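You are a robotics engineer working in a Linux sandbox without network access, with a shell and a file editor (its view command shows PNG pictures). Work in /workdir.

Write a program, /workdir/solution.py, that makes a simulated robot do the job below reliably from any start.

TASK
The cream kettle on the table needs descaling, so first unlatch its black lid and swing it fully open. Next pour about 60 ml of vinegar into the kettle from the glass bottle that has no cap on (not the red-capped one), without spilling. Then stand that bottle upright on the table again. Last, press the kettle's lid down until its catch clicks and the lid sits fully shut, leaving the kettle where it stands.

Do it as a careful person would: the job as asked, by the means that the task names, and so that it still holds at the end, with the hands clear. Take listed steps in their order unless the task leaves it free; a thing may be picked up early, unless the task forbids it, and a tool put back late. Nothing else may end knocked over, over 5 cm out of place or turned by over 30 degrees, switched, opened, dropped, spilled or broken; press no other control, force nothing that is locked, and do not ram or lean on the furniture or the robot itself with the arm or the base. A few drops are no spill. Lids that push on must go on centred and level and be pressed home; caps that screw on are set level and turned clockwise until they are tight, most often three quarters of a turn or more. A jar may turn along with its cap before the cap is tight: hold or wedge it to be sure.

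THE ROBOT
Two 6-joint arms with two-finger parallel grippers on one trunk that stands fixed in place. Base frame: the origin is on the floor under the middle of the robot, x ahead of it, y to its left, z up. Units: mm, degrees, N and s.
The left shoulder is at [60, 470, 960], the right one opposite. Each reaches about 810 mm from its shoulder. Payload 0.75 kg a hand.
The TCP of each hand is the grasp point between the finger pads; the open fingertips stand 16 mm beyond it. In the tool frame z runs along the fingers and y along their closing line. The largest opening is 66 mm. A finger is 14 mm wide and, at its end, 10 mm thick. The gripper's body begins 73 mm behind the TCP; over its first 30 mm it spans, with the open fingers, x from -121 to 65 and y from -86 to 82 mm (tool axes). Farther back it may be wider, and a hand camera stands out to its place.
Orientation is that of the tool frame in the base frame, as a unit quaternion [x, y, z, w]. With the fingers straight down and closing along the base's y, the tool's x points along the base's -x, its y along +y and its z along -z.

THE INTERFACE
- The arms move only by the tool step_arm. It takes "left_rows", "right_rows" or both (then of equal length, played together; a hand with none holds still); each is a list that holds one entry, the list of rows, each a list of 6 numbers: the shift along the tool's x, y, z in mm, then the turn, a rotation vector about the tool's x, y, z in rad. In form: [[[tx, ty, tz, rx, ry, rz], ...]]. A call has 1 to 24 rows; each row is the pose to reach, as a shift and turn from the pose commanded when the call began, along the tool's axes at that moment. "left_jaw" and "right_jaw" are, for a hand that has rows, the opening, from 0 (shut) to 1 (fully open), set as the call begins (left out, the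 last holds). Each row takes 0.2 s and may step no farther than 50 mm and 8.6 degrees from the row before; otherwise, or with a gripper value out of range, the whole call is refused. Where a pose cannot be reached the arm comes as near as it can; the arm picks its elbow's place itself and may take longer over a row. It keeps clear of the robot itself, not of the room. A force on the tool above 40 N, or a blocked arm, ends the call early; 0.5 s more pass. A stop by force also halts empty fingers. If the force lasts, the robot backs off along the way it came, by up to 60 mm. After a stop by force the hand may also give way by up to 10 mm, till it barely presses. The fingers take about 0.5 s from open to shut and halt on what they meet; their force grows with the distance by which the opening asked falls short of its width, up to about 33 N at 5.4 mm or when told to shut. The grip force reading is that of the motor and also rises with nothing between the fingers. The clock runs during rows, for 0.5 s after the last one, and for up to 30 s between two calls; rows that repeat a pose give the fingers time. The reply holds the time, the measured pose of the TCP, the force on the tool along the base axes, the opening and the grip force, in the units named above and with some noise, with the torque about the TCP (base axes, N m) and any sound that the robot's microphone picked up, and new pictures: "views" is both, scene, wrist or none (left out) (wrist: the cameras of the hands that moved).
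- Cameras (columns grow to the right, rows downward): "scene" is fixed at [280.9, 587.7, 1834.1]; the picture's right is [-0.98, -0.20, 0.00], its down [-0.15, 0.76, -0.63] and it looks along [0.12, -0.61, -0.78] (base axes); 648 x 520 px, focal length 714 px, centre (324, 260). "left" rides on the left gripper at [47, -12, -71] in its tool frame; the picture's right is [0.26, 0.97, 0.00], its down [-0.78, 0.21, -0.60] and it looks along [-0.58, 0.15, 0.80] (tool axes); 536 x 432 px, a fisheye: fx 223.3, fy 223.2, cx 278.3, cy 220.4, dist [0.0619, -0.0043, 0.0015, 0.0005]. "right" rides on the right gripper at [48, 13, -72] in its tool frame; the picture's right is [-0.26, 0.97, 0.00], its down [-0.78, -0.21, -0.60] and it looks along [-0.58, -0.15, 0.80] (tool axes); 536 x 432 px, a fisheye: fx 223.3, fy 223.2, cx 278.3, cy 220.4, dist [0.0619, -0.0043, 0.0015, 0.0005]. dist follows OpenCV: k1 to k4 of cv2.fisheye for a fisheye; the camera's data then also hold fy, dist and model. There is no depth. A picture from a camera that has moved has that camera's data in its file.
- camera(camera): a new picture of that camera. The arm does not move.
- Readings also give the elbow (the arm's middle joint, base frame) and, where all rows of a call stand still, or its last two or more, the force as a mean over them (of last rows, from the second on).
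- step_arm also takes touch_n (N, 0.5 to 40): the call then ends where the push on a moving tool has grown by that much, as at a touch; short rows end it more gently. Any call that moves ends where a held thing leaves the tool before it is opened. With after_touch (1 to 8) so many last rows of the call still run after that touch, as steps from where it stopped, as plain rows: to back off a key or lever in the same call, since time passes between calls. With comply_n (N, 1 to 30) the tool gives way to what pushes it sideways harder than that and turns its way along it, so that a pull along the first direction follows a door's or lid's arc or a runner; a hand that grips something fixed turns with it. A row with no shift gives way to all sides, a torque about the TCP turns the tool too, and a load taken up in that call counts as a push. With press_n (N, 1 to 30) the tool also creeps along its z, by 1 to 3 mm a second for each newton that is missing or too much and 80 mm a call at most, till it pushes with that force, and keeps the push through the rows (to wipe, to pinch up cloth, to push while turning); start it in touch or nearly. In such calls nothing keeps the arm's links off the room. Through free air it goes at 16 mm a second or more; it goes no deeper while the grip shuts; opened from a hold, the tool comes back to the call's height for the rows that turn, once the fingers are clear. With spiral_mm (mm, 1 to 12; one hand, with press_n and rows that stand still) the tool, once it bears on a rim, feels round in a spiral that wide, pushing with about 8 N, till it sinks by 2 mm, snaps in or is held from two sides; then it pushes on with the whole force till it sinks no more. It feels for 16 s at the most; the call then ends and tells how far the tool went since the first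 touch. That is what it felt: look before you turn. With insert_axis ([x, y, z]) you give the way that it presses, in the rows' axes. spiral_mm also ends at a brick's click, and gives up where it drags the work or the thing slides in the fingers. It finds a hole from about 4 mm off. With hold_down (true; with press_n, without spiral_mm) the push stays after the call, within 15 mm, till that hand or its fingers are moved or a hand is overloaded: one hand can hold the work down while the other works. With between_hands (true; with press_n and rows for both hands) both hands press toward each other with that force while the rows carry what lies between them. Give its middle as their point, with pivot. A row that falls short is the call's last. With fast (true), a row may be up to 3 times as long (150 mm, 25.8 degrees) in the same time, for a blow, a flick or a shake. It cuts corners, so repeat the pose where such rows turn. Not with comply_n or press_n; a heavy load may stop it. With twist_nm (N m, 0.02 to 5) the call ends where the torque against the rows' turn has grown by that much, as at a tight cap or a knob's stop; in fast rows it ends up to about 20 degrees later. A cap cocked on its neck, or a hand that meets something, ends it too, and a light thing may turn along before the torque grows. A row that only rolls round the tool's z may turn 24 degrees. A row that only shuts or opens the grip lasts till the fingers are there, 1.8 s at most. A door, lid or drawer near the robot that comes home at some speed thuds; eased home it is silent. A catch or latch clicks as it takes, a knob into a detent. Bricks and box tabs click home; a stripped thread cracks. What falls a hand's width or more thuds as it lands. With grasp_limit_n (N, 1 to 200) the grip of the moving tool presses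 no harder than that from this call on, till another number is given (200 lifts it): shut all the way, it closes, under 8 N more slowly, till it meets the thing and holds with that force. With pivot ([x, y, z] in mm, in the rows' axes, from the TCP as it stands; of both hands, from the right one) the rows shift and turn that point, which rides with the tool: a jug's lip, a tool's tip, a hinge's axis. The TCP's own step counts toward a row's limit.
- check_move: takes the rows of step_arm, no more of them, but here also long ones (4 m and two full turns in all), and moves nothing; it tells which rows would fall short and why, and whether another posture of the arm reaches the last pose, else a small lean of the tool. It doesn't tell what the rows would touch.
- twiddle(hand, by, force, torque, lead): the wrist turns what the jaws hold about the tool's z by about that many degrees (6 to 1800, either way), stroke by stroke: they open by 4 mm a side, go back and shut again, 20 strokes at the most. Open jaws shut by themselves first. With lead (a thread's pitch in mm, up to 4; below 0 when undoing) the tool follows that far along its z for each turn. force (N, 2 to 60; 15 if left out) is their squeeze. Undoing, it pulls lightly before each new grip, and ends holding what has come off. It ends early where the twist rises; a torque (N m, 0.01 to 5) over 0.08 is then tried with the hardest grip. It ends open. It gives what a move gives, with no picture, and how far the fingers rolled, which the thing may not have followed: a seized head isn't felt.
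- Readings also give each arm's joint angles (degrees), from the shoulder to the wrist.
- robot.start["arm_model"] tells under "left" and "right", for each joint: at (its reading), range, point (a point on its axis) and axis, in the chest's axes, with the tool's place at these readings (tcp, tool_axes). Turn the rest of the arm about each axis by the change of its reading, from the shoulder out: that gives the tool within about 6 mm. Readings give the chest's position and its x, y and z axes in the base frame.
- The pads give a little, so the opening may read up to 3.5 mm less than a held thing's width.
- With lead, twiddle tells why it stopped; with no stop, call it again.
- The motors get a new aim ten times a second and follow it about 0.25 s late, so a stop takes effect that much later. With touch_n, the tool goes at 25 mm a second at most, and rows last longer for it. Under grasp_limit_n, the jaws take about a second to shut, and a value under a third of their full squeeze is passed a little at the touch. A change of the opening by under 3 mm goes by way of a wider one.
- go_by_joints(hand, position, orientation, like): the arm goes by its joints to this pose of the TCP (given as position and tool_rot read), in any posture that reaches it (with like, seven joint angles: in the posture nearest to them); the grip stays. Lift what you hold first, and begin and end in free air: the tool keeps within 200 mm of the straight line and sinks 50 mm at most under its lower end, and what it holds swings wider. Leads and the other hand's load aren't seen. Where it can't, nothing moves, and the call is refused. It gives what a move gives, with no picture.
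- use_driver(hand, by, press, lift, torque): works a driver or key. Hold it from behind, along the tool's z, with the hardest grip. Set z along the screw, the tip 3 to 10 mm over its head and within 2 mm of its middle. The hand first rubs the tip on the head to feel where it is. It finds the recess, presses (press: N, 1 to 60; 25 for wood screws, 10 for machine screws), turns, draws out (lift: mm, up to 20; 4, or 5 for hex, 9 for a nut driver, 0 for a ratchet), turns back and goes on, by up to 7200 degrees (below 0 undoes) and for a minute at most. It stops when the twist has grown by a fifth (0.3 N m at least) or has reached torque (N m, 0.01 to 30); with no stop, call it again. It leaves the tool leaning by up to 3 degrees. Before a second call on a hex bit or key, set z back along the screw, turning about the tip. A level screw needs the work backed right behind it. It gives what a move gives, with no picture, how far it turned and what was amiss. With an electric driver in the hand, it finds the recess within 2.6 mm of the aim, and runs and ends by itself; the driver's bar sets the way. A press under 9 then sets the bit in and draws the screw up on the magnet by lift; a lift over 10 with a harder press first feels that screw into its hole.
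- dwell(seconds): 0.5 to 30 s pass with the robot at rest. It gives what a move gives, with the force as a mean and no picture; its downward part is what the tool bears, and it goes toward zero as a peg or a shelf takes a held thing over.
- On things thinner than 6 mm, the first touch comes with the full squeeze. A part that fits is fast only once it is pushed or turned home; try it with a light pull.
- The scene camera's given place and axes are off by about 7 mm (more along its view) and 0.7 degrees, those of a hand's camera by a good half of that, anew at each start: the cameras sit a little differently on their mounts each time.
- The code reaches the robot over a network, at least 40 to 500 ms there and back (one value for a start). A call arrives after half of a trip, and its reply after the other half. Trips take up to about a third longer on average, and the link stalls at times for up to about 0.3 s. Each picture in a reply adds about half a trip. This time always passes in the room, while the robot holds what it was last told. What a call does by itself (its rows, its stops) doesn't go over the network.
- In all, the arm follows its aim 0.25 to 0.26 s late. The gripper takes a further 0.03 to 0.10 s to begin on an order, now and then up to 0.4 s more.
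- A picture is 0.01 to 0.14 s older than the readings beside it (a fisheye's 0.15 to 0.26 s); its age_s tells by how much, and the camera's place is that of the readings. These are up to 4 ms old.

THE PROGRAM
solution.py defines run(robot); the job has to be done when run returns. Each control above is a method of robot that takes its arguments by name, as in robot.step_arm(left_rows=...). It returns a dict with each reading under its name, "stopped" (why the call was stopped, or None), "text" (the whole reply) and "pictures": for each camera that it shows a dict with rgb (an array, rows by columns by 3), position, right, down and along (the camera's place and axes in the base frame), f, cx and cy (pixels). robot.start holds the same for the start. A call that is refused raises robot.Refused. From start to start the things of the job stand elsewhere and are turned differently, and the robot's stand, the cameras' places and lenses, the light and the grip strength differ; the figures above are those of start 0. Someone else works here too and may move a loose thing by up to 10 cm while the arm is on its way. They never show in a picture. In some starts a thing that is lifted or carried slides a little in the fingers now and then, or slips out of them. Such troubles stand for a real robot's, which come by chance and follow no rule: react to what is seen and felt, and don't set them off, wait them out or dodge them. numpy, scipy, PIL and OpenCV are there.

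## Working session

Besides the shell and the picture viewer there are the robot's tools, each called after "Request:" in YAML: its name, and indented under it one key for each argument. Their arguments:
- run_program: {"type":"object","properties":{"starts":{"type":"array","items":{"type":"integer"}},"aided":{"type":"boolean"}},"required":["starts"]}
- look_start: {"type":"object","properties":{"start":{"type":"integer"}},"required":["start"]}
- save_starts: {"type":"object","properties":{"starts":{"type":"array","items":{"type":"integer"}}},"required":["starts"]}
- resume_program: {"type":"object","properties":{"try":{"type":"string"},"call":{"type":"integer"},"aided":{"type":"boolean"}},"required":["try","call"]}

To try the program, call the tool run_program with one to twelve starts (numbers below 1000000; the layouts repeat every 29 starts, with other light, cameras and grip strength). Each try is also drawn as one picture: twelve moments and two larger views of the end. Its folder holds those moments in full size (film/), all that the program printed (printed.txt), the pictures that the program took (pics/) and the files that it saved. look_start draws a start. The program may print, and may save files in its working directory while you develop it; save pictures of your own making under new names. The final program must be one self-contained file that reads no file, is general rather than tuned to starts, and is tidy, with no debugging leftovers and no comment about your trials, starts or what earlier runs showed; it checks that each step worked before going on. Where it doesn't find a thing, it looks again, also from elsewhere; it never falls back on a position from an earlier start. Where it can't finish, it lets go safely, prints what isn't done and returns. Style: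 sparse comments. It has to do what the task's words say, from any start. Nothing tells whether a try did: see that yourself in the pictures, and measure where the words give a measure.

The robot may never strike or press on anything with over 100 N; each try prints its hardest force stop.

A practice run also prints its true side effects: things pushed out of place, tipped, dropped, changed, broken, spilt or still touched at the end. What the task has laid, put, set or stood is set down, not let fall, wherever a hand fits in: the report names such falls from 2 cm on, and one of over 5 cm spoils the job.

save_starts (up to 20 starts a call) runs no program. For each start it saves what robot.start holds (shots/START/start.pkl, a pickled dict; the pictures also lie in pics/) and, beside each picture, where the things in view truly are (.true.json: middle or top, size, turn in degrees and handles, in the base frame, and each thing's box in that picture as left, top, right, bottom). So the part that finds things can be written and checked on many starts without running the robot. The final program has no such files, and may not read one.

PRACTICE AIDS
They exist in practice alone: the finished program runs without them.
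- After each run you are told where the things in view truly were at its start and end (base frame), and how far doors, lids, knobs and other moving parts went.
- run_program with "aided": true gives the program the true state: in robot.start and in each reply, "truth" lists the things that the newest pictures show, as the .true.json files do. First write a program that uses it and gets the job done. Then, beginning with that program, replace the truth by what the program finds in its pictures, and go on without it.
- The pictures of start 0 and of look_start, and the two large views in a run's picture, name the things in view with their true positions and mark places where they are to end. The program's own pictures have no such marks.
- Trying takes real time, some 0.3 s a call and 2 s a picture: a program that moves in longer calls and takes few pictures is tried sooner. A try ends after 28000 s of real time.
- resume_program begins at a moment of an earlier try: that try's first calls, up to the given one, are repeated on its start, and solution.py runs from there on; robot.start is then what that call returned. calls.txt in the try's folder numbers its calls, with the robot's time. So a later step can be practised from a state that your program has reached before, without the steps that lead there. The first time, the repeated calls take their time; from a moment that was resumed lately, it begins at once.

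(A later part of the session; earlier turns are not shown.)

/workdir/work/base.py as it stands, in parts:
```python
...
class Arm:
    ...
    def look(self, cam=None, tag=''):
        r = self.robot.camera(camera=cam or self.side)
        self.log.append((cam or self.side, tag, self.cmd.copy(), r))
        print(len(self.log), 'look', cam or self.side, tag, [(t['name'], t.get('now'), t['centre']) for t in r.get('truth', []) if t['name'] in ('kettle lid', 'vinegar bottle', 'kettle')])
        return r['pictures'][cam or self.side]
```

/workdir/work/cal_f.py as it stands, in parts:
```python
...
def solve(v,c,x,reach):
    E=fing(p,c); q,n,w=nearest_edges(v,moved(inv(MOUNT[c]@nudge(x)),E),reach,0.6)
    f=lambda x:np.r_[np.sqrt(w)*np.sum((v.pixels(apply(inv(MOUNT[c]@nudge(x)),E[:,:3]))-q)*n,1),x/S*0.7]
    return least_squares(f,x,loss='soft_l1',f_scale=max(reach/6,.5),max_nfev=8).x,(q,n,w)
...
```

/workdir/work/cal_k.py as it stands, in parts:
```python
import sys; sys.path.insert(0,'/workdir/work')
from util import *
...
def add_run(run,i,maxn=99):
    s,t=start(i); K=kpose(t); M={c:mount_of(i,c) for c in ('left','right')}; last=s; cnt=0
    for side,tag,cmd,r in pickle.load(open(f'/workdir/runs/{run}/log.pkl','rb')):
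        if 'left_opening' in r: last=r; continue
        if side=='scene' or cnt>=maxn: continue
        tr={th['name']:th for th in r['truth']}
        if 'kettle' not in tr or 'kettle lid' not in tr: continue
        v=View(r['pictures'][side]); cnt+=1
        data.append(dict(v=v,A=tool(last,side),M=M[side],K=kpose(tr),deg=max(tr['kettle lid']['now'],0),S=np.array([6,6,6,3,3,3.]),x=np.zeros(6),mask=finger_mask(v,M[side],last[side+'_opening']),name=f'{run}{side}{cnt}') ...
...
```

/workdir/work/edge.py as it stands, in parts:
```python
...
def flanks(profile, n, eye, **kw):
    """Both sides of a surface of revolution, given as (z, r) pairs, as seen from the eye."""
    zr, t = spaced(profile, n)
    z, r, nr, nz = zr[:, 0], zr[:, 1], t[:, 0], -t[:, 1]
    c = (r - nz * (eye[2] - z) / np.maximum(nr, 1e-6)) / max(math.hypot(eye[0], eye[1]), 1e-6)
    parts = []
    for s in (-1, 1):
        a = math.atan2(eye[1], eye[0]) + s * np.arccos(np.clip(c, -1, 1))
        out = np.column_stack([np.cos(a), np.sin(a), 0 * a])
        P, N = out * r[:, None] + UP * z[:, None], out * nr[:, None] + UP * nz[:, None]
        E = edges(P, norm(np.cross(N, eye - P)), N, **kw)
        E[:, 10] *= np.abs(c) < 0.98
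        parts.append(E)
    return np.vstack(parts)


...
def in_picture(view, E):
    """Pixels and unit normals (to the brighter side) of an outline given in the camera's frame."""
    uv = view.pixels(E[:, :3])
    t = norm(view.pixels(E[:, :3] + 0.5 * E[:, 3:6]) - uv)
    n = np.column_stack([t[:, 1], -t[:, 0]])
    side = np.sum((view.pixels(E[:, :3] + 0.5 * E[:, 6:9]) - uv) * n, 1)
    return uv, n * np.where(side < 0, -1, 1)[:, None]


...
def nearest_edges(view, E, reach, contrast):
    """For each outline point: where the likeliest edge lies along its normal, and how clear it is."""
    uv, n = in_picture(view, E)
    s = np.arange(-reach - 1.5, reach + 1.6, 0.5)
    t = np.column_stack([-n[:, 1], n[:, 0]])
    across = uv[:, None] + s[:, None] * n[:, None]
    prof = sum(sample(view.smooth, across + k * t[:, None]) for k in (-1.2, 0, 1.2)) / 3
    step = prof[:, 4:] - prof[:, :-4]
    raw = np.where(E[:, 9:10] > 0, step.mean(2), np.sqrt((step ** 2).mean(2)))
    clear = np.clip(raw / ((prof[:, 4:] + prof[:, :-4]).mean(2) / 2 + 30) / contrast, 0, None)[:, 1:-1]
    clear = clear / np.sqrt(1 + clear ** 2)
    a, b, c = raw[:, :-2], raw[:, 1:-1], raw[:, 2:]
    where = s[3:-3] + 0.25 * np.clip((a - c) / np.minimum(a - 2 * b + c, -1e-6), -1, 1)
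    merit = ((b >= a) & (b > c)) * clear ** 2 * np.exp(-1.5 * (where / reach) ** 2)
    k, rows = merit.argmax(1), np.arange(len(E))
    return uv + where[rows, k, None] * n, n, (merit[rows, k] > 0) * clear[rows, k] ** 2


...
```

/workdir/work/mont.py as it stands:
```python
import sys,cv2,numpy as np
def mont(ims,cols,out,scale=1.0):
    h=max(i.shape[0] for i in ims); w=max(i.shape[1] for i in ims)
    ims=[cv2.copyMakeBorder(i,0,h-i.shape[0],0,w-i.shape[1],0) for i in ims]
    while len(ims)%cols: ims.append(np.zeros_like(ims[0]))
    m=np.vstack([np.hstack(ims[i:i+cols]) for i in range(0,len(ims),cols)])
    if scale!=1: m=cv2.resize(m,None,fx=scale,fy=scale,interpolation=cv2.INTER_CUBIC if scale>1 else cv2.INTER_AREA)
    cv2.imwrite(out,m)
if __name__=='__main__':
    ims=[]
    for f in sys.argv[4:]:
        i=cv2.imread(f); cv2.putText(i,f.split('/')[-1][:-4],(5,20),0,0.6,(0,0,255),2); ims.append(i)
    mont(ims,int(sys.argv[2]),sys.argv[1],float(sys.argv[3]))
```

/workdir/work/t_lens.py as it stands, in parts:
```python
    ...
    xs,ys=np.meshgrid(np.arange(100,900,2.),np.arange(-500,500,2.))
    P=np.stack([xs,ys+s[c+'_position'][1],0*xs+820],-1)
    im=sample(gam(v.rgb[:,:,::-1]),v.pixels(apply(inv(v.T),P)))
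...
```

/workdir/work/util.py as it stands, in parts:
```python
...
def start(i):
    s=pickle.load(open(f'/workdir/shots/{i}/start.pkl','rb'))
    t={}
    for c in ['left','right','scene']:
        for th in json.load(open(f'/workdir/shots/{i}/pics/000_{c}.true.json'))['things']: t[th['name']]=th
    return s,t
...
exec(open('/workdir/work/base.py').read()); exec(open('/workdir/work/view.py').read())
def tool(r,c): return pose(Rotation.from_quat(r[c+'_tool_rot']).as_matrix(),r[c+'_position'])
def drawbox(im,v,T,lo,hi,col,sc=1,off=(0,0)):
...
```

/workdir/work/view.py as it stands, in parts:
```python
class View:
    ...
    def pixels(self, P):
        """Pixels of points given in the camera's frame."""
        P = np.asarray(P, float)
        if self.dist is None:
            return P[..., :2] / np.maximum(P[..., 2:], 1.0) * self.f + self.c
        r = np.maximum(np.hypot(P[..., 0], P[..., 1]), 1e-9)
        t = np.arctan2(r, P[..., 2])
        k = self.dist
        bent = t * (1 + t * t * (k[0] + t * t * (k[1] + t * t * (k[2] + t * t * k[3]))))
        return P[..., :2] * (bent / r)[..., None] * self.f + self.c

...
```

```bash
mkdir -p /workdir/src && cd /workdir/src && cat > a_geom.py <<'E'
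import math

import cv2
import numpy as np
from scipy.spatial.transform import Rotation

X, Y, UP = np.eye(3)


# ---- Geometry ----

def norm(v):
    v = np.asarray(v, float)
    return v / np.maximum(np.linalg.norm(v, axis=-1, keepdims=True), 1e-9)


def turn(axis, deg):
    return cv2.Rodrigues(norm(axis) * math.radians(deg))[0]


def rotvec(R):
    return Rotation.from_matrix(R).as_rotvec()


def pose(R=np.eye(3), p=(0, 0, 0)):
    T = np.eye(4)
    T[:3, :3], T[:3, 3] = R, p
    return T


def shift(*p):
    return pose(p=p)


def nudge(x):
    return pose(cv2.Rodrigues(np.radians(x[3:6]))[0], x[:3])


def inv(T):
    return pose(T[:3, :3].T, -T[:3, :3].T @ T[:3, 3])


def apply(T, points):
    return np.asarray(points, float) @ T[:3, :3].T + T[:3, 3]


def heading(deg):
    return turn(UP, deg)[:, 0]


def bearing(v):
    return math.degrees(math.atan2(v[1], v[0]))


def gap(A, B):
    return np.linalg.norm(A[:3, 3] - B[:3, 3]), math.degrees(np.linalg.norm(rotvec(A[:3, :3].T @ B[:3, :3])))


def line(A, B, mm=30.0, deg=6.0):
    d, a = gap(A, B)
    n, w = max(1, math.ceil(max(d / mm, a / deg))), rotvec(A[:3, :3].T @ B[:3, :3])
    return [pose(A[:3, :3] @ cv2.Rodrigues(w * s)[0], A[:3, 3] + s * (B[:3, 3] - A[:3, 3]))
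            for s in np.arange(1, n + 1) / n]


def spaced(points, n):
    """n points along a polyline, with their tangents."""
    points = np.asarray(points, float)
    s = np.r_[0, np.cumsum(np.linalg.norm(np.diff(points, axis=0), axis=1))]
    t, h = (np.arange(n) + 0.5) / n * s[-1], s[-1] / n / 2
    before, here, after = (np.column_stack([np.interp(t + d, s, c) for c in points.T]) for d in (-h, 0, h))
    return here, norm(after - before)


def circle(r, z, n, lo=0.0, hi=360.0):
    """Points, tangents and outward directions of a level arc."""
    a = np.radians(lo + (np.arange(n) + 0.5) / n * (hi - lo))
    out = np.column_stack([np.cos(a), np.sin(a), 0 * a])
    return out * r + UP * z, np.cross(UP, out), out


def to_revolved(P, profile):
    """Signed distance to a solid of revolution given as (z, r) pairs."""
    r, z = np.hypot(P[..., 0], P[..., 1]), P[..., 2]
    side = r - np.interp(z, profile[:, 0], profile[:, 1])
    ends = np.maximum(profile[0, 0] - z, z - profile[-1, 0])
    return np.hypot(np.maximum(side, 0), np.maximum(ends, 0)) + np.minimum(np.maximum(side, ends), 0)


def to_polyline(P, corners):
    corners, best = np.asarray(corners, float), np.inf
    for a, b in zip(corners, corners[1:]):
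        s = np.clip((P - a) @ (b - a) / ((b - a) @ (b - a)), 0, 1)
        best = np.minimum(best, ((P - a - s[..., None] * (b - a)) ** 2).sum(-1))
    return np.sqrt(best)


# ---- The arms' kinematics ----

SHOULDER = {'left': np.array([60.0, 470.0, 960.0]), 'right': np.array([60.0, -470.0, 960.0])}
UPPER, FORE, HAND = (60.0, 300.0), 300.0, 200.0
LOW = np.array([-175, -104, 2, -175, -105, -175.0])
HIGH = np.array([175, 70, 178, 175, 126, 175.0])
SIGNS = {'left': np.array([-1, 1, 1, -1, 1, -1.0]), 'right': np.ones(6)}
LEVEL = turn(Y, 90)


def tool_axes(azimuth, dip, roll=0.0):
    """Fingers point along the azimuth, dipped below the horizon; unrolled, the camera is underneath."""
    return turn(UP, azimuth) @ turn(Y, dip) @ LEVEL @ turn(UP, roll)


def forward(side, q):
    """Tool pose, elbow and wrist for six joint angles."""
    R = turn(UP, q[0]) @ turn(Y, q[1])
    elbow = SHOULDER[side] + R @ [UPPER[0], 0, UPPER[1]]
    R = R @ turn(Y, q[2] - 90)
    wrist = elbow + R[:, 0] * FORE
    R = R @ turn(X, q[3]) @ turn(Y, q[4]) @ turn(X, q[5])
    return pose(R @ LEVEL, wrist + R[:, 0] * HAND), elbow, wrist


def postures(side, T, spare=0.0):
    """The joint angles, elbow up and that far within their ranges, that reach a tool pose."""
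    w = T[:3, 3] - HAND * T[:3, 2] - SHOULDER[side]
    out, d, upper = math.hypot(w[0], w[1]), np.linalg.norm(w), math.hypot(*UPPER)
    if not 60 < d < upper + FORE - 0.5:
        return []
    lean = math.degrees(math.atan2(*UPPER))
    a0 = bearing(w)
    a1 = math.degrees(math.atan2(out, w[2]) - math.acos((upper ** 2 + d * d - FORE ** 2) / (2 * upper * d))) - lean
    a2 = 180 - math.degrees(math.acos((upper ** 2 + FORE ** 2 - d * d) / (2 * upper * FORE))) + lean
    M = (turn(UP, a0) @ turn(Y, a1 + a2 - 90)).T @ T[:3, :3] @ LEVEL.T
    found = []
    for s in (1, -1):
        wrist = np.degrees([math.atan2(s * M[1, 0], -s * M[2, 0]), s * math.acos(min(max(M[0, 0], -1), 1)),
                            math.atan2(s * M[0, 1], s * M[0, 2])])
        q = np.array([a0, a1, a2, *wrist])
        if np.all(q > LOW + spare) and np.all(q < HIGH - spare):
            found.append(q)
    return found


def follow(side, path, q, spare=0.0, jump=40.0):
    """Joint angles along a path of poses, or None where the arm cannot follow it smoothly."""
    qs = []
    for T in path:
        options = [o for o in postures(side, T, spare) if np.abs(o - q).max() < jump]
        if not options:
            return None
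        q = options[0]
        qs.append(q)
    return np.array(qs)
E
cat > b_vision.py <<'E'


# ---- Fitting outlines to pictures ----

STEP, ANY, DARK, LIGHT = range(4)
KIND, WEIGHT = 12, 13


def edges(P, along, bright=UP, kind=STEP, weight=1.0):
    """Outline rows: place, tangent, way to the brighter side, motion with the shape's setting, kind, weight."""
    rest = [np.broadcast_to(v, (len(P), n)) for v, n in ((along, 3), (bright, 3), (0, 3), (kind, 1), (weight, 1))]
    return np.hstack([P, *rest])


def moved(T, E):
    return np.hstack([apply(T, E[:, :3]), (E[:, 3:12].reshape(-1, 3) @ T[:3, :3].T).reshape(-1, 9), E[:, 12:]])


def flanks(profile, n, eye, **kw):
    """Both sides of a surface of revolution, given as (z, r) pairs, as seen from the eye."""
    zr, t = spaced(profile, n)
    z, r, nr, nz = zr[:, 0], zr[:, 1], t[:, 0], -t[:, 1]
    c = (r - nz * (eye[2] - z) / np.maximum(nr, 1e-6)) / max(math.hypot(eye[0], eye[1]), 1e-6)
    parts = []
    for s in (-1, 1):
        a = math.atan2(eye[1], eye[0]) + s * np.arccos(np.clip(c, -1, 1))
        out = np.column_stack([np.cos(a), np.sin(a), 0 * a])
        P, N = out * r[:, None] + UP * z[:, None], out * nr[:, None] + UP * nz[:, None]
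        E = edges(P, norm(np.cross(N, eye - P)), N, **kw)
        E[:, WEIGHT] *= np.abs(c) < 0.98
        parts.append(E)
    return np.vstack(parts)


def tube(centres, along, radius, eye, **kw):
    to_eye = eye - centres
    flat = to_eye - along * np.sum(to_eye * along, 1, keepdims=True)
    k = np.minimum(radius / np.linalg.norm(flat, axis=1, keepdims=True), 0.99)
    parts = []
    for s in (-1, 1):
        N = s * norm(np.cross(along, to_eye)) * np.sqrt(1 - k * k) + norm(flat) * k
        E = edges(centres + radius * N, along, N, **kw)
        E[:, WEIGHT] *= np.linalg.norm(flat, axis=1) > 0.3 * np.linalg.norm(to_eye, axis=1)
        parts.append(E)
    return np.vstack(parts)


def sample(image, uv):
    uv = uv.astype(np.float32)
    return cv2.remap(image, uv[..., 0], uv[..., 1], cv2.INTER_LINEAR, borderMode=cv2.BORDER_REPLICATE)


def clearness(response, level, contrast):
    c = np.maximum(response, 0) / ((level + 30) * contrast)
    return c * c / (1 + c * c)


class View:
    """One picture and its lens. The camera sits at body @ mount; body is the hand, or the scene camera itself."""

    def __init__(self, pic, body=None, mount=np.eye(4)):
        self.rgb = np.asarray(pic['rgb'])[..., :3].astype(np.float32)
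        self.smooth = cv2.GaussianBlur(self.rgb, (0, 0), 0.6)
        self.f, self.c = np.array([pic['f'], pic.get('fy', pic['f'])]), np.array([pic['cx'], pic['cy']])
        self.dist = pic['dist'] if pic.get('model') == 'fisheye' else None
        if body is None:
            axes = np.column_stack([pic['right'], pic['down'], pic['along']])
            body = pose(Rotation.from_matrix(axes).as_matrix(), pic['position'])
        self.body, self.mount, self.maps = body, mount, {}
        self.usable = np.zeros(self.rgb.shape[:2], np.uint8)
        self.usable[4:-4, 4:-4] = 1

    def pixels(self, P):
        """Pixels of points given in the camera's frame."""
        if self.dist is None:
            return P[..., :2] / np.maximum(P[..., 2:], 1.0) * self.f + self.c
        r = np.maximum(np.hypot(P[..., 0], P[..., 1]), 1e-9)
        t, k = np.arctan2(r, P[..., 2]), self.dist
        bent = t * (1 + t * t * (k[0] + t * t * (k[1] + t * t * (k[2] + t * t * k[3]))))
        return P[..., :2] * (bent / r)[..., None] * self.f + self.c

    def indices(self, uv):
        h, w = self.usable.shape
        return np.clip(uv[..., 1] + 0.5, 0, h - 1).astype(int), np.clip(uv[..., 0] + 0.5, 0, w - 1).astype(int)

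    def shows(self, uv):
        return self.usable[self.indices(uv)] > 0

    def project(self, E):
        """Pixels and unit normals (to the brighter side) of an outline given in the camera's frame."""
        uv = self.pixels(E[:, :3])
        t = norm(self.pixels(E[:, :3] + 0.5 * E[:, 3:6]) - uv)
        n = np.column_stack([t[:, 1], -t[:, 0]])
        side = np.sum((self.pixels(E[:, :3] + 0.5 * E[:, 6:9]) - uv) * n, 1)
        return uv, n * np.where(side < 0, -1, 1)[:, None]

    def nearest_edges(self, E, reach, contrast):
        """For each outline point: where the likeliest edge lies along its normal, and how clear it is."""
        uv, n = self.project(E)
        s = np.arange(-reach - 2, reach + 2.1, 0.5)
        across, t = uv[:, None] + s[:, None] * n[:, None], np.column_stack([-n[:, 1], n[:, 0]])
        p = sum(sample(self.smooth, across + k * t[:, None]) for k in (-1.5, 0, 1.5)) / 3
        odd, even = p[:, 5:-1] - p[:, 1:-5], 1.6 * (p[:, 3:-3] - (p[:, :-6] + p[:, 6:]) / 2)
        raw = np.choose(E[:, KIND, None].astype(int),
                        [odd.mean(2), np.sqrt((odd ** 2 + even ** 2).mean(2)), -even.mean(2), even.mean(2)])
        a, b, c = raw[:, :-2], raw[:, 1:-1], raw[:, 2:]
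        where = s[4:-4] + 0.25 * np.clip((a - c) / np.minimum(a - 2 * b + c, -1e-6), -1, 1)
        clear = clearness(b, p[:, 4:-4].mean(2), contrast) * ((b >= a) & (b > c))
        k, rows = (clear * np.exp(-1.5 * (where / reach) ** 2)).argmax(1), np.arange(len(E))
        return uv + where[rows, k, None] * n, n, clear[rows, k]

    def edge_maps(self, contrast, slack):
        """How clear an edge of each kind and of each of 16 directions lies within slack pixels."""
        if (contrast, slack) not in self.maps:
            g = cv2.GaussianBlur(self.rgb.mean(2), (0, 0), 1.0)
            gx, gy, gxx, gxy, gyy = (cv2.Sobel(g, -1, *d) / 4 for d in ((1, 0), (0, 1), (2, 0), (1, 1), (0, 2)))
            maps = np.zeros((4, 16) + g.shape, np.uint8)
            disc = cv2.getStructuringElement(cv2.MORPH_ELLIPSE, (2 * slack + 1,) * 2)
            for k in range(8):
                c, s = math.cos(k * math.pi / 8), math.sin(k * math.pi / 8)
                odd, aside = 1.3 * (gx * c + gy * s), 1.3 * np.abs(gy * c - gx * s)
                bend = 3 * (gxx * c * c + 2 * gxy * c * s + gyy * s * s)
                even = np.abs(bend) - np.abs(3 * (gxx + gyy) - bend)
                either = np.maximum(np.abs(odd) - aside, even)
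                for kind, slots, response in ((STEP, [k], odd - aside), (STEP, [k + 8], -odd - aside),
                                              (ANY, [k, k + 8], either), (DARK, [k, k + 8], even * (bend > 0)),
                                              (LIGHT, [k, k + 8], even * (bend < 0))):
                    clear = (255 * clearness(response, g, contrast)).astype(np.uint8)
                    maps[kind, slots] = cv2.blur(cv2.dilate(clear, disc), (3, 3))
            self.maps[contrast, slack] = maps
        return self.maps[contrast, slack]

    def merits(self, E, P, contrast, slack):
        """How well the outline E matches when its points are put at each of the placings P."""
        n = self.project(E)[1]
        slot = np.round(np.arctan2(n[:, 1], n[:, 0]) * 8 / math.pi).astype(int) % 16
        at = self.indices(self.pixels(P))
        w = self.usable[at] * E[:, WEIGHT]
        found = self.edge_maps(contrast, slack)[(E[:, KIND].astype(int), slot) + at] / 255
        return (found * w).sum(-1) / (0.6 * w.sum(-1) + 0.4 * E[:, WEIGHT].sum() + 1e-6)


class Fit:
    """A shape placed in a view. The unknowns: the error of the camera's body (6), the shape's slide and
    turn on the table (3) and its setting (1); spread says how far each may be off."""

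    def __init__(self, view, shape, place, setting, spread, x=(0,) * 10):
        self.view, self.shape, self.start, self.setting0 = view, shape, place, setting
        self.spread, self.x = np.maximum(spread, 1e-3), np.array(x, float)

    def placed(self, x):
        T = self.start @ pose(turn(UP, x[8]))
        T[:2, 3] += x[6:8]
        return T

    def in_body(self, x):
        return inv(self.view.body @ nudge(x)) @ self.placed(x)

    def in_camera(self, x):
        return inv(self.view.mount) @ self.in_body(x)

    place = property(lambda self: self.placed(self.x))
    held = property(lambda self: self.in_body(self.x))
    setting = property(lambda self: self.setting0 + self.x[9])

    def outline(self):
        T = self.in_camera(self.x)
        E = self.shape.outline(inv(T)[:3, 3], self.setting)
        return E[E[:, WEIGHT] > 0]

    def refine(self, reaches=(8, 6, 4, 3, 3)):
        view = self.view
        for reach in reaches:
            E, x0 = self.outline(), self.x.copy()
            seen = moved(self.in_camera(x0), E)
            weight = E[:, WEIGHT] * view.shows(view.pixels(seen[:, :3]))
            target, n, clear = view.nearest_edges(seen, reach, self.shape.contrast)

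            def misses(x):
                P = apply(self.in_camera(x), E[:, :3] + (x[9] - x0[9]) * E[:, 9:12])
                return np.sum((view.pixels(P) - target) * n, 1)

            r = misses(x0)
            J = np.column_stack([(misses(x0 + 0.01 * d) - r) / 0.01 for d in np.eye(10)])
            dx, prior = np.zeros(10), (0.6 + reach / 4) ** 2 / self.spread ** 2
            for scale in (reach / 2, reach / 3, reach / 4, reach / 5, reach / 5):
                w = weight * clear / (1 + ((r + J @ dx) / scale) ** 2)
                H = J.T @ (J * w[:, None]) + np.diag(prior)
                dx = -np.linalg.solve(H, J.T @ (w * r) + prior * x0)
            self.x = x0 + dx
        self.support = weight @ (clear * np.exp(-0.5 * (r + J @ dx) ** 2))
        self.share = self.support / (weight.sum() + 5)
        self.merit = self.support / (0.6 * weight.sum() + 0.4 * E[:, WEIGHT].sum() + 5) \
            - 0.002 * np.sum((self.x / self.spread) ** 2)
        self.covariance = np.linalg.inv(H) * (0.6 + reach / 4) ** 2
        return self

    def search(self, keep=4, tries=6000):
        """Draw placings within the spread, then refine the likeliest of them."""
        E, T = self.outline(), self.in_camera(self.x)
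        seen = moved(T, E)
        J = np.stack([(apply(self.in_camera(self.x + 0.01 * d), E[:, :3] + 0.01 * d[9] * E[:, 9:12]) - seen[:, :3]) * 100
                      for d in np.eye(10)])
        rng = np.random.default_rng(0)
        xs = rng.normal(size=(tries, 10)) * self.spread * 1.2
        seeds = np.zeros((1, 10))
        for slack, count, narrow in ((5, 40, 0.25), (3, 4 * keep, 0)):
            xs = np.vstack([xs, seeds])
            P = (seen[:, :3] + np.tensordot(xs, J, 1)).astype(np.float32)
            merit = self.view.merits(seen, P, self.shape.contrast, slack) - 0.002 * np.sum((xs / self.spread) ** 2, 1)
            seeds = xs[np.argsort(-merit)[:count]]
            xs = (seeds + rng.normal(size=(tries // 2 // count, count, 10)) * self.spread * narrow).reshape(-1, 10)
        chosen = []
        for x in seeds:
            uv = self.view.pixels(seen[:, :3] + np.tensordot(x, J, 1))
            if len(chosen) < keep and all(np.abs(uv - other).mean() > 2.5 for _, other in chosen):
                chosen.append((x, uv))
        fits = [Fit(self.view, self.shape, self.start, self.setting0, self.spread, self.x + x).refine((12, 8, 6, 4, 3, 3))
                for x in [x for x, _ in chosen] + [0]]
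        return max(fits, key=lambda fit: fit.merit)
E
cat > c_shapes.py <<'E'


# ---- The things, each in its own frame with the origin on the table ----

TABLE = 820.0
HINGE, KNOB, OPEN = np.array([58.0, 0, 199.0]), np.array([-16.0, 0, 222.5]), 82.0


def lid_frame(deg):
    return pose(p=HINGE) @ pose(turn(Y, deg)) @ pose(p=-HINGE)


KP = dict(r14=77.5, r30=77.8, r60=74.6, r100=70.1, r140=65.5, r170=60.5, r190=58, band=15.9, rband=78, rfoot=76.7,
          lr=54.5, lz=199.5, lt=2.8, chord=38, d45=205.5, d30=208.5, d15=210, kr=6.8, kz=223, kt=4.6, kx=-16, stem=5,
          ht=11, hz0=180, hz1=178, hx1=102, hx2=120.7, hz2=162, hx3=126, hz3=76.7, hx4=107.4, hz4=46.3, hz5=39,
          ga=8.5, gaz=-101.5, g0=35, g1=138, br=3.5, bx=58, bz=199, sx=79, s15=71, s30=60, s45=57, rim=57, rz=194.5, sz=195)
BP = dict(r=29, z1=105, r120=26.3, r135=20.5, r150=14.5, r160=13.3, lip=13, lipz=182.5, ring=16, ringz=164, disc=26.5, foot=28, footz=0.5)


class Kettle:
    """x points to the handle; the setting is the lid's angle."""
    contrast = 0.2
    p = KP

    @classmethod
    def outline(cls, eye, deg, p=None, raw=False):
        p = p or cls.p
        wall = np.array([[16, p['r14']], [30, p['r30']], [60, p['r60']], [100, p['r100']], [140, p['r140']], [170, p['r170']], [190, p['r190']]])
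        sides = flanks(wall, 14, eye, kind=ANY)
        sides[:, WEIGHT] *= (sides[:, 2] < 150) | (sides[:, 0] > -40)
        a, b, c, d = np.array([p['hx1'], p['hz1']]), np.array([p['hx2'], p['hz2']]), np.array([p['hx3'], p['hz3']]), np.array([p['hx4'], p['hz4']])
        def bend(a, da, b, db):
            k = np.linalg.solve(np.column_stack([da, -db]), b - a); m = a + k[0] * da
            return [(1 - s) ** 2 * a + 2 * s * (1 - s) * m + s * s * b for s in np.linspace(0, 1, 4)]
        s0, e0 = np.array([66, p['hz0']]), np.array([84, p['hz5']])
        bar = np.insert(np.array([s0] + bend(a, a - s0, b, c - b) + bend(c, c - b, d, e0 - d) + [e0]), 1, 0, axis=1)
        cls.bar = bar
        ang = np.linspace(-180, 180, 181)
        from scipy.interpolate import PchipInterpolator
        rr = PchipInterpolator([-180, -55, -42, -26, -12, 0, 12, 26, 42, 55, 180], [p['rim'], p['rim'], p['s45'], p['s30'], p['s15'], p['sx'], p['s15'], p['s30'], p['s45'], p['rim'], p['rim']])(ang)
        rim = np.column_stack([-rr * np.cos(np.radians(ang)), rr * np.sin(np.radians(ang)), p['rz'] + (p['sz'] - p['rz']) * (rr - p['rim']) / 23])
        lip = edges(*spaced(rim, 48), kind=ANY, weight=0.6)
        lip[:, 6:9] = UP
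        lip[:, WEIGHT] *= lip[:, 0] < (50 if deg > 10 else -36)
        solid = np.vstack([sides, tube(*spaced(bar, 24), p['ht'], eye), lip])

        band, t, out = circle(p['rband'], p['band'], 44)
        foot = circle(p['rfoot'], 0, 44)[0]
        marks = [edges(band, t, UP - 0.3 * out), edges(foot, t, 0.3 * out - UP)]
        z = np.linspace(p['g0'] + 6, p['g1'] - 6, 7)
        r = np.interp(z, *wall.T) + 0.5
        for s in (-1, 1):
            P = np.column_stack([np.sqrt(r * r - p['ga'] ** 2), 0 * z + s * p['ga'], z])
            marks.append(moved(pose(turn(UP, p['gaz'])), edges(P, norm(np.gradient(P, axis=0)), s * Y)))
            h = p['g0'] if s < 0 else p['g1']
            marks.append(edges(*circle(np.interp(h, *wall.T) + 0.5, h, 2, p['gaz'] - 5, p['gaz'] + 5)[:2], UP * s))
        marks = np.vstack(marks)
        marks[:, WEIGHT] *= np.sum(norm(marks[:, :2]) * norm(eye - marks[:, :3])[:, :2], 1) > -0.05 - 0.1 * (marks[:, 2] > 5)

        L = lid_frame(deg)
        e = apply(inv(L), eye)
        knob = np.array([p['kx'], 0, 0])
        half, w = math.degrees(math.acos(-p['chord'] / p['lr'])), math.sqrt(p['lr'] ** 2 - p['chord'] ** 2)
        dome = np.array([[p['lz'] + p['lt'], p['lr']], [p['d45'], 45], [p['d30'], 30], [p['d15'], 15]])
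        top = flanks(dome, 8, e)
        top[:, WEIGHT] *= top[:, 0] > -p['chord']
        head = np.vstack([tube(*circle(p['kr'], p['kz'], 14)[:2], p['kt'], e - knob, kind=ANY),
                          flanks([[212, p['stem']], [217, p['stem']]], 2, e - knob)])
        head[:, :3] += knob
        lid = np.vstack([tube(*circle(p['lr'], p['lz'], 36, -half, half)[:2], p['lt'], e), top,
                         tube(*spaced([[-p['chord'], -w, p['lz']], [-p['chord'], w, p['lz']]], 9), p['lt'], e), head])
        lid[:, 9:12] = np.cross(Y, lid[:, :3] - HINGE) * math.pi / 180
        E = np.vstack([marks, solid, moved(L, lid)])
        if raw:
            return E

        start = E[:, :3] + 1.5 * norm(E[:, 6:9])
        start[:len(marks)] = marks[:, :3] + 2 * norm(marks[:, :3] * [1, 1, 0])
        t = np.r_[np.arange(-120, -10, 5), np.arange(-10, 10, 2), np.arange(10, 160, 5)]
        Q = start[:, None] + t[:, None] * norm(eye - start)[:, None]
        body = to_revolved(Q, np.vstack([[0, p['rfoot'] - 1], wall, [193, 57]])) < -0.5
        body &= (Q[..., 2] < 150) | (np.hypot(Q[..., 0], Q[..., 1]) > 53)
        in_lid = apply(inv(L), Q)
        plate = np.vstack([[p['lz'] - p['lt'], p['lr']], [p['lz'], p['lr'] + p['lt']], dome])
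        black = (to_revolved(in_lid, plate) < 0) & (in_lid[..., 0] > -p['chord'] - p['lt'])
        black |= to_polyline(Q, np.vstack([[55, 0, 180], bar[1:-1], [72, 0, 38]])) < p['ht'] - 1
        black |= to_polyline(Q, [HINGE - 15 * Y, HINGE + 15 * Y]) < 5
        cap = np.hypot(np.maximum(np.hypot(in_lid[..., 0] - knob[0], in_lid[..., 1]) - p['kr'], 0), in_lid[..., 2] - p['kz']) < p['kt']
        behind = (black | cap)[:, t < 0] & (np.cumsum(body[:, t < 0][:, ::-1], 1)[:, ::-1] == 0)
        behind[:len(marks)] = False
        behind[-len(head):] = cap[-len(head):, t < 0]
        E[-len(head):, WEIGHT] *= np.where(black[-len(head):].any(1), 0.5, 1)
        E[:, WEIGHT] *= ~(body | black | cap)[:, t >= 0].any(1) & ~behind.any(1)
        return E


class Bottle:
    """The setting is the height of the vinegar."""
    contrast = 0.07
    p = BP

    @classmethod
    def outline(cls, eye, level, p=None, raw=False):
        p = p or cls.p
        wall = [[4, p['r']], [p['z1'], p['r']], [120, p['r120']], [135, p['r135']], [150, p['r150']], [160, p['r160']]]
        lip = edges(*circle(p['lip'], p['lipz'], 16)[:2], kind=DARK if eye[2] > 230 else ANY)
        ring = edges(*circle(p['ring'], p['ringz'], 20)[:2], kind=LIGHT if eye[2] > 230 else ANY, weight=1.5)
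        foot = edges(*circle(p['foot'], p['footz'], 24)[:2], kind=ANY, weight=0.7)
        disc = edges(*circle(p['disc'], level, 32))
        disc[:, 9:12] = UP
        for E, limit in ((ring, -0.3), (foot, 0.0)):
            E[:, WEIGHT] *= np.sum(norm(E[:, :2]) * norm(eye - E[:, :3])[:, :2], 1) > limit
        disc[:, WEIGHT] *= norm(eye - UP * level)[2] > 0.15
        return np.vstack([flanks(wall, 22, eye, kind=ANY, weight=0.7), flanks([[168, p['lip']], [181, p['lip']]], 2, eye, kind=ANY, weight=0.7), lip, ring, foot, disc])


# ---- The hands ----

MOUNT = {side: pose(Rotation.from_matrix([[0.256 * k, -0.7758, -0.5769], [0.9667, 0.2054 * k, 0.1526 * k],
                                          [0, -0.5967, 0.8025]]).as_matrix(), [48.2, -12.7 * k, -72.5])
         for side, k in (('left', 1), ('right', -1))}


def on_finger(s, opening, x, z, out=0.0):
    return [x, s * (opening / 2 + out + 0.085 * (16 - z)), z]


class Fingers:
    """The fingers' edges as the hand's own camera sees them; the setting is the opening."""
    contrast = 0.6

    @staticmethod
    def outline(eye, opening):
        parts = []
        for s in (-1, 1):
            pieces = [((-1.6, 16.1), (-22.9, -48), [-1, -s / 2, 0], 16), ((8.8, 16.1), (-1.6, 16.1), [0, -0.3 * s, 1], 3)]
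            if s * eye[1] < 0:
                pieces += [((8.8, 16.1), (22.2, -30), [1, 0, 0.3], 12), ((4, -56), (16, -56), UP, 4)]
            else:
                pieces += [((8.8, 16.1), (22.2, -30, 5), [1, s / 2, 0.5], 12)]
            parts += [edges(*spaced([on_finger(s, opening, *a), on_finger(s, opening, *b)], n), bright)
                      for a, b, bright, n in pieces]
        return np.vstack(parts)


def hand_view(pic, tool, mount, opening):
    """A hand camera's picture, less what the fingers and the lens's border hide."""
    view = View(pic, tool, mount)
    free = cv2.circle(np.zeros_like(view.usable), tuple(int(c) for c in view.c), 262, 1, -1)
    shape = [(8.8, 16, 2), (22, -30, 8), (27, -40, 16), (30, -50, 22), (24, -72, 24), (-22, -72, 0), (-23, -48, 0), (-1.6, 16, 0)]
    for s in (-1, 1):
        for deep in (0, 1):
            corners = [on_finger(s, opening, x, z, out * deep) for x, z, out in shape + shape[:1]]
            uv = view.pixels(apply(inv(mount), spaced(corners, 150)[0]))
            cv2.fillPoly(free, [uv.round().astype(np.int32)], 0)
    view.usable &= cv2.erode(free, np.ones((9, 9), np.uint8))
    return view


def fit_mount(side, pic, opening):
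    """Where the camera truly sits on the hand, from the fingers in its picture."""
    mount = MOUNT[side]
    fit = Fit(View(pic, mount), Fingers, np.eye(4), opening, [3, 2, 5, 0.35, 0.35, 0.35, 0, 0, 0, 0]).search(tries=2000)
    return inv(fit.held), fit.share
E
cat > ../work/u2.py <<'E'
import json,pickle,sys,glob,time,os
sys.path.insert(0,'/workdir/work')
from mont import mont
for _f in sorted(glob.glob('/workdir/src/[a-y]_*.py')): exec(compile(open(_f).read(),_f,'exec'))
np.set_printoptions(suppress=True, linewidth=200)
def start(i):
    s=pickle.load(open(f'/workdir/shots/{i}/start.pkl','rb')); t={}
    for c in ['left','right','scene']:
        for th in json.load(open(f'/workdir/shots/{i}/pics/000_{c}.true.json'))['things']: t[th['name']]=th
    return s,t
def tool(r,c): return pose(Rotation.from_quat(r[c+'_tool_rot']).as_matrix(),r[c+'_position'])
def gam(im,g=0.55): return (255*(np.clip(im,0,255)/255.)**g).astype(np.uint8)
def kpose(t):
    pv=np.array(t['kettle lid']['pivot'],float); k=np.array(t['kettle']['centre'],float)
    h=heading(t['kettle']['yaw']); p=((pv-58*h)+(k-28*h))/2
    return pose(turn(UP,t['kettle']['yaw']),[p[0],p[1],820])
def bpose(t): c=t['vinegar bottle']['centre']; return shift(c[0],c[1],820)
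COL=[(0,0,255),(0,200,0),(255,0,255),(255,128,0)]
def overlay(fit,size=480,g=0.75,text='',crop=True,pad=12):
    v=fit.view; E=moved(fit.in_camera(fit.x),fit.outline()); uv,n=v.project(E); ok=v.shows(uv)
    im=gam(v.rgb[:,:,::-1],g); lo=np.array([0,0]); uv,n,E=uv[ok],n[ok],E[ok]
    if crop and len(uv):
        lo=np.maximum(uv.min(0)-pad,0).astype(int); hi=np.minimum(uv.max(0)+pad,im.shape[1::-1]).astype(int); im=im[lo[1]:hi[1],lo[0]:hi[0]]
    sc=size/max(im.shape[:2]); im=cv2.resize(im,None,fx=sc,fy=sc,interpolation=cv2.INTER_CUBIC)
    for p,m,k in zip((uv-lo+.5)*sc-.5,n,E[:,KIND]):
        t=np.array([-m[1],m[0]])*2.2
        cv2.line(im,tuple(((p-t)*16).astype(int)),tuple(((p+t)*16).astype(int)),COL[int(k)],1,cv2.LINE_AA,4)
    cv2.putText(im,text,(4,16),0,0.5,(0,0,255),1,cv2.LINE_AA)
    return im
E
cat > /tmp/a.py <<'E'
exec(open('/workdir/work/u2.py').read())
t0=time.time(); xs=[]
for i in range(40):
    s,t=start(i); o=[]
    for c in ('left','right'):
        M,sh=fit_mount(c,s['pictures'][c],66); D=inv(MOUNT[c])@M; x=np.r_[D[:3,3],np.degrees(rotvec(D[:3,:3]))]; o+=[x.round(1),round(sh,2)]
    print(i,*o)
print(time.time()-t0)
E
python /tmp/a.py
```

```text
0 [ 0.8  0.7 -9.1  0.1  0.  -0.1] 0.5 [ 2.4 -2.1  2.1  0.2  0.1  0.3] 0.53
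1 [-1.   3.2 -3.  -0.3  0.   0. ] 0.45 [ 0.3  0.3 -8.2  0.  -0.   0. ] 0.47
2 [ 0.7  1.7 -2.5 -0.1  0.   0. ] 0.53 [-1.2  0.4 -7.3 -0.  -0.  -0. ] 0.49
3 [-1.6  1.2 -2.1 -0.1  0.1  0.1] 0.5 [ 4.3 -0.9 -0.9  0.1  0.1  0.1] 0.45
4 [-0.8  0.8  1.   0.  -0.  -0.3] 0.43 [ 4.1 -1.9 -5.6  0.2  0.1  0.1] 0.44
5 [ 0.4  2.4 -4.  -0.   0.  -0.1] 0.49 [ 3.1 -4.3 -0.8  0.2  0.   0.2] 0.49
6 [-1.   2.7 -6.7 -0.1  0.  -0. ] 0.38 [-2.5 -0.2 -1.6  0.1 -0.   0.1] 0.51
7 [-4.  -0.4  3.6  0.  -0.2 -0.3] 0.55 [-0.   4.6  0.3 -0.2  0.   0.1] 0.32
8 [-0.3  0.2 -1.3  0.1  0.  -0.3] 0.48 [ 1.  -0.7 -5.7  0.1  0.   0.2] 0.5
9 [-0.4 -1.  -4.3  0.1  0.  -0.4] 0.5 [ 1.4  0.7 -4.6 -0.   0.1  0.2] 0.45
10 [ 3.8 -1.1 -4.5  0.1  0.1 -0.1] 0.42 [ 3.3  0.6  1.9 -0.1  0.2  0.2] 0.47
11 [-1.7  0.3  0.3 -0.  -0.2 -0.1] 0.53 [-0.8 -1.2  4.8  0.   0.1  0.2] 0.5
12 [-3.3  0.2 -1.7  0.  -0.1 -0.2] 0.56 [-1.3  0.9 -4.6  0.1 -0.  -0.1] 0.49
13 [ 0.8 -3.  -2.6  0.2  0.1 -0. ] 0.47 [-1.2 -0.6  5.8 -0.1 -0.   0.3] 0.5
14 [ 3.5 -2.7  4.5  0.2 -0.  -0.2] 0.48 [ 2.  -0.1 -1.8  0.   0.1  0.4] 0.5
15 [ 0.4  1.1 -7.5 -0.   0.1 -0.2] 0.56 [ 0.7 -0.5  2.9 -0.1  0.   0.1] 0.53
16 [-0.  -0.4 -4.7  0.2  0.1 -0.1] 0.47 [ 0.1  2.   1.4 -0.1  0.   0.2] 0.48
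17 [ 3.   0.1 -2.  -0.   0.1 -0. ] 0.55 [-1.8  0.3  9.5 -0.  -0.  -0.3] 0.42
18 [-2.2 -2.4 -0.8  0.2 -0.  -0.2] 0.46 [ 0.4  0.5  5.8 -0.1  0.  -0.3] 0.36
19 [ 6.6 -2.5  2.   0.   0.1 -0. ] 0.5 [ 2.4 -3.1 -0.9  0.2  0.1  0.2] 0.43
20 [-0.   0.5 -3.5  0.   0.  -0.2] 0.56 [ 1.2 -3.   5.   0.1  0.   0.3] 0.52
21 [ 1.6 -0.1 -0.3  0.1  0.   0.1] 0.44 [ 1.1  0.7 -2.7 -0.   0.  -0. ] 0.46
22 [-1.1  0.8 -4.1  0.  -0.  -0.3] 0.51 [-0.2 -0.1  0.8  0.1  0.1  0.3] 0.53
23 [-1.3  0.1  0.2 -0.  -0.   0.1] 0.48 [-5.5  0.4  4.7 -0.1 -0.1  0.1] 0.47
24 [-4.  -0.  -5.   0.1 -0.  -0.3] 0.45 [-1.  -1.8 10.1 -0.1  0.   0. ] 0.43
25 [ 2.2 -0.7 -8.8  0.1  0.1 -0. ] 0.47 [ 4.5  0.9  7.9 -0.1  0.1 -0.1] 0.42
26 [-3.6  0.7 -2.8 -0.1 -0.1 -0.1] 0.55 [ 3.  -0.7  3.2  0.1  0.2  0.3] 0.51
27 [ 0.9  0.5 -2.7  0.1  0.1  0.1] 0.49 [ 5.2  1.9 -5.4 -0.1  0.2  0.2] 0.5
28 [ 0.2  0.9 -9.1  0.   0.  -0.2] 0.52 [-3.4  1.6  4.5 -0.1 -0.  -0.2] 0.43
29 [ 3.7  1.8  2.2 -0.1  0.   0. ] 0.58 [-1.2 -1.4 -5.4  0.  -0.1 -0.1] 0.5
30 [-2.1 -1.3  5.8  0.1 -0.1 -0.3] 0.47 [-1.6  0.7 -0.4  0.   0.  -0.1] 0.47
31 [-2.4  0.9  4.7 -0.1 -0.  -0. ] 0.42 [-2.9  2.6 -0.3 -0.1 -0.  -0.1] 0.39
32 [ 3.1 -2.3  5.8  0.1 -0.  -0.2] 0.52 [-4.3  1.6  2.8 -0.1 -0.1  0. ] 0.5
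33 [ 1.2 -2.  -3.9  0.2  0.1 -0.1] 0.41 [-2.4 -1.9  1.6  0.  -0.1  0. ] 0.45
34 [-1.2  2.1 -3.1  0.   0.  -0.3] 0.57 [-0.3 -1.5  4.5  0.   0.2  0.1] 0.48
35 [ 2.8 -3.2 -7.3  0.2  0.1 -0. ] 0.4 [-2.1  1.6  8.  -0.1 -0.   0.1] 0.36
36 [-0.7  2.5  9.1 -0.1 -0.1  0. ] 0.44 [-0.6  0.  -1.6 -0.1 -0.1  0.1] 0.51
37 [ 4.6  1.9 -9.2 -0.   0.1 -0.1] 0.53 [ 0.4 -3.7 -0.5  0.2  0.1  0.3] 0.37
38 [ 2.2 -2.2  5.1  0.1  0.  -0.3] 0.54 [ 2.1  2.5  3.7 -0.1  0.1 -0.1] 0.34
39 [ 2.1  1.8  2.3 -0.1 -0.  -0. ] 0.48 [ 0.8  0.6 -5.7 -0.   0.   0.5] 0.41
34.219603061676025
```

```bash
cd /workdir/src && cat >> b_vision.py <<'E'


def scan(view, shape, setting, low, high, height, step, slack, keep, yaw=0.0):
    """The likeliest places for a shape that stands at that height anywhere between two corners."""
    camera = inv(view.body @ view.mount)
    span = np.arange(-45, 45, step) + step / 2
    offsets = np.stack(np.meshgrid(span, span, [0]), -1).reshape(-1, 3)
    places, merits = [], []
    for x in np.arange(low[0] + 45, high[0] + 45, 90):
        for y in np.arange(low[1] + 45, high[1] + 45, 90):
            T = camera @ pose(turn(UP, yaw), [x, y, height])
            if view.shows(view.pixels(apply(T, [[0, 0, 0], [0, 0, 100], [0, 0, 200]]))).any():
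                E = shape.outline(inv(T)[:3, 3], setting)
                E = moved(T, E[E[:, WEIGHT] > 0])
                merits += list(view.merits(E, E[:, :3] + (offsets @ camera[:3, :3].T)[:, None], shape.contrast, slack))
                places += list(offsets + [x, y, height])
    places, merits, best = np.array(places), np.array(merits), []
    while len(best) < keep and len(merits) and merits.max() > 0:
        best.append((places[merits.argmax()], merits.max()))
        merits[np.linalg.norm(places - best[-1][0], axis=1) < 25] = 0
    return best
E
cat > d_find.py <<'E'


# ---- Finding the things anywhere on the table ----

REGION = np.array([[200.0, -540.0], [740.0, 450.0]])
SCENE_ERROR, HAND_ERROR = [5, 5, 9, 0.5, 0.5, 0.5], [8, 8, 8, 3, 3, 3]
FULL = 90.0


def body_error(view):
    return SCENE_ERROR if view.dist is None else HAND_ERROR


def colour_at(fit, points):
    uv = fit.view.pixels(apply(fit.in_camera(fit.x), points))
    return sample(fit.view.smooth, uv[None])[0][fit.view.shows(uv)]


def find_kettle(view, lid=0.0, region=REGION):
    fits = []
    for p, _ in scan(view, Kettle, lid, *region, TABLE, 7.5, 4, 3):
        turns = [(scan(view, Kettle, lid, p - 45, p + 44, TABLE, 4.5, 3, 1, yaw), yaw) for yaw in range(0, 360, 15)]
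        for _, place, yaw in sorted([(-best[0][1], tuple(best[0][0]), yaw) for best, yaw in turns if best])[:2]:
            fits.append(Fit(view, Kettle, pose(turn(UP, yaw), place), lid, body_error(view) + [15, 15, 10, 0]).refine())
    return max(fits, key=lambda fit: fit.merit, default=None)


def capped(fit):
    rgb = colour_at(fit, np.vstack([circle(r, z, 6)[0] for r in (4, 10) for z in (172, 180)]))
    return np.sum(rgb[:, 0] > 1.5 * rgb[:, 1:].max(1) + 10) > 5


def find_bottle(view, level=FULL, region=REGION):
    fits = [Fit(view, Bottle, pose(p=p), level, body_error(view) + [8, 8, 0, 3]).refine((4, 3, 3, 2, 2))
            for p, _ in scan(view, Bottle, level, *region, TABLE, 3, 2, 8)]
    return max((fit for fit in fits if not capped(fit)), key=lambda fit: fit.merit, default=None)
E
cat > /tmp/a.py <<'E'
exec(open('/workdir/work/u2.py').read())
ims=[];ib=[]
for i in range(int(sys.argv[1]),40,2):
    t0=time.time(); s,t=start(i); v=View(s['pictures']['scene']); k=find_kettle(v); t1=time.time(); b=find_bottle(v)
    D=inv(kpose(t))@k.place
    print(i,(k.place-kpose(t))[:2,3].round(0),round(bearing(D[:,0]),1),round(k.merit,2),round(k.share,2),'|',(b.place-bpose(t))[:2,3].round(0),round(b.merit,2),round(b.setting,1),round(t1-t0,1),round(time.time()-t1,1),flush=True)
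    ims.append(overlay(k,380,text=str(i))); ib.append(overlay(b,380,text=str(i)))
mont(ims,5,f'/workdir/work/k{sys.argv[1]}.png'); mont(ib,10,f'/workdir/work/b{sys.argv[1]}.png')
E
export OMP_NUM_THREADS=1; python /tmp/a.py 0 > /tmp/o0 & python /tmp/a.py 1 >/tmp/o1; wait; cat /tmp/o0 /tmp/o1 | sort -n
```

```text
0 [-19.  32.] -5.6 0.55 0.55 | [-15.  32.] 0.58 81.9 11.6 3.0
1 [-9. 16.] -1.3 0.53 0.54 | [-14.  17.] 0.52 83.5 11.3 2.8
2 [-8. -3.] 0.2 0.57 0.57 | [-2.  7.] 0.69 90.2 8.8 1.8
3 [-3.  1.] 0.1 0.53 0.54 | [-24.  29.] 0.59 83.8 9.9 2.2
4 [ -2. -16.] -0.0 0.53 0.53 | [ -6. -14.] 0.67 82.7 8.5 1.7
5 [2. 1.] -1.0 0.51 0.51 | [-6.  4.] 0.49 84.6 9.1 1.8
6 [12. -4.] -0.6 0.6 0.6 | [ 8. -3.] 0.6 83.7 7.7 1.5
7 [10. 20.] 0.6 0.6 0.6 | [11. 15.] 0.51 83.5 8.1 1.6
8 [-3.  7.] 1.2 0.54 0.54 | [1. 7.] 0.57 83.5 8.2 1.8
9 [9. 9.] 0.7 0.58 0.58 | [14. 13.] 0.57 83.1 8.2 1.3
10 [-6. 20.] -0.9 0.65 0.65 | [-13.  10.] 0.62 83.9 9.1 2.7
11 [-2.  0.] 0.1 0.59 0.59 | [-4. -1.] 0.56 83.9 7.8 2.7
12 [-9. 12.] -0.4 0.65 0.65 | [-15.  12.] 0.67 83.5 10.4 2.9
13 [ 5. 22.] 0.1 0.59 0.6 | [ 4. 15.] 0.62 82.2 11.2 3.0
14 [ 5. -4.] 0.0 0.6 0.6 | [-2.  8.] 0.58 83.7 9.6 2.1
15 [ 7. -5.] 0.3 0.56 0.56 | [ 22. -25.] 0.65 81.8 9.8 2.5
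16 [ 3. -1.] 1.1 0.39 0.39 | [13. -8.] 0.5 85.4 10.7 3.0
17 [ -0. -15.] 0.6 0.58 0.58 | [  3. -14.] 0.62 83.1 10.6 2.6
18 [-2.  7.] -0.5 0.66 0.67 | [2. 8.] 0.67 82.3 10.0 1.6
19 [-6. -8.] -1.2 0.61 0.61 | [ -6. -11.] 0.67 82.5 10.5 2.1
20 [-7.  3.] 1.0 0.49 0.49 | [-2. -1.] 0.57 83.6 11.4 2.7
21 [-10. -12.] -0.0 0.61 0.61 | [ -9. -13.] 0.57 84.3 10.4 2.2
22 [-18.   2.] -0.2 0.6 0.6 | [-22.   4.] 0.62 83.5 10.4 1.6
23 [ 2. 30.] 1.5 0.4 0.4 | [10. 23.] 0.59 82.8 10.9 2.2
24 [ 4. 20.] -1.2 0.64 0.66 | [ 1. 22.] 0.64 83.1 9.5 2.4
25 [-12.  -9.] -0.8 0.56 0.57 | [-17. -25.] 0.57 83.2 11.6 2.1
26 [ 6. 12.] 1.4 0.68 0.68 | [8. 9.] 0.71 82.8 11.6 2.4
27 [ -9. -13.] -0.9 0.48 0.49 | [ -1. -25.] 0.66 82.4 12.5 2.2
28 [-12.   9.] 0.1 0.67 0.67 | [-9. 11.] 0.42 84.0 9.7 1.8
29 [-12.  11.] -6.2 0.53 0.53 | [-8.  3.] 0.65 82.4 8.3 1.9
30 [-1. 21.] -0.6 0.65 0.65 | [-7.  9.] 0.67 82.1 8.9 1.7
31 [-11.  -5.] 0.1 0.54 0.54 | [-9.  3.] 0.52 83.3 8.6 1.8
32 [-7.  3.] 0.4 0.55 0.55 | [-8.  8.] 0.64 83.0 9.1 2.0
33 [-10.   7.] -0.1 0.62 0.62 | [-9.  9.] 0.6 82.6 9.8 1.8
34 [271. 164.] -85.9 0.19 0.19 | [  4. -17.] 0.62 84.7 9.5 2.2
35 [13.  8.] -0.6 0.61 0.61 | [11.  7.] 0.53 86.6 8.6 1.6
36 [  0. -13.] 0.1 0.54 0.54 | [  3. -25.] 0.47 85.5 10.0 2.1
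37 [-10.  -0.] 0.9 0.61 0.62 | [-15.  -5.] 0.38 84.0 8.6 2.0
38 [-22. -11.] 0.1 0.53 0.53 | [-22. -12.] 0.64 84.5 7.6 1.3
39 [ 4. -1.] -0.6 0.63 0.63 | [4. 5.] 0.6 83.5 7.2 1.2
```

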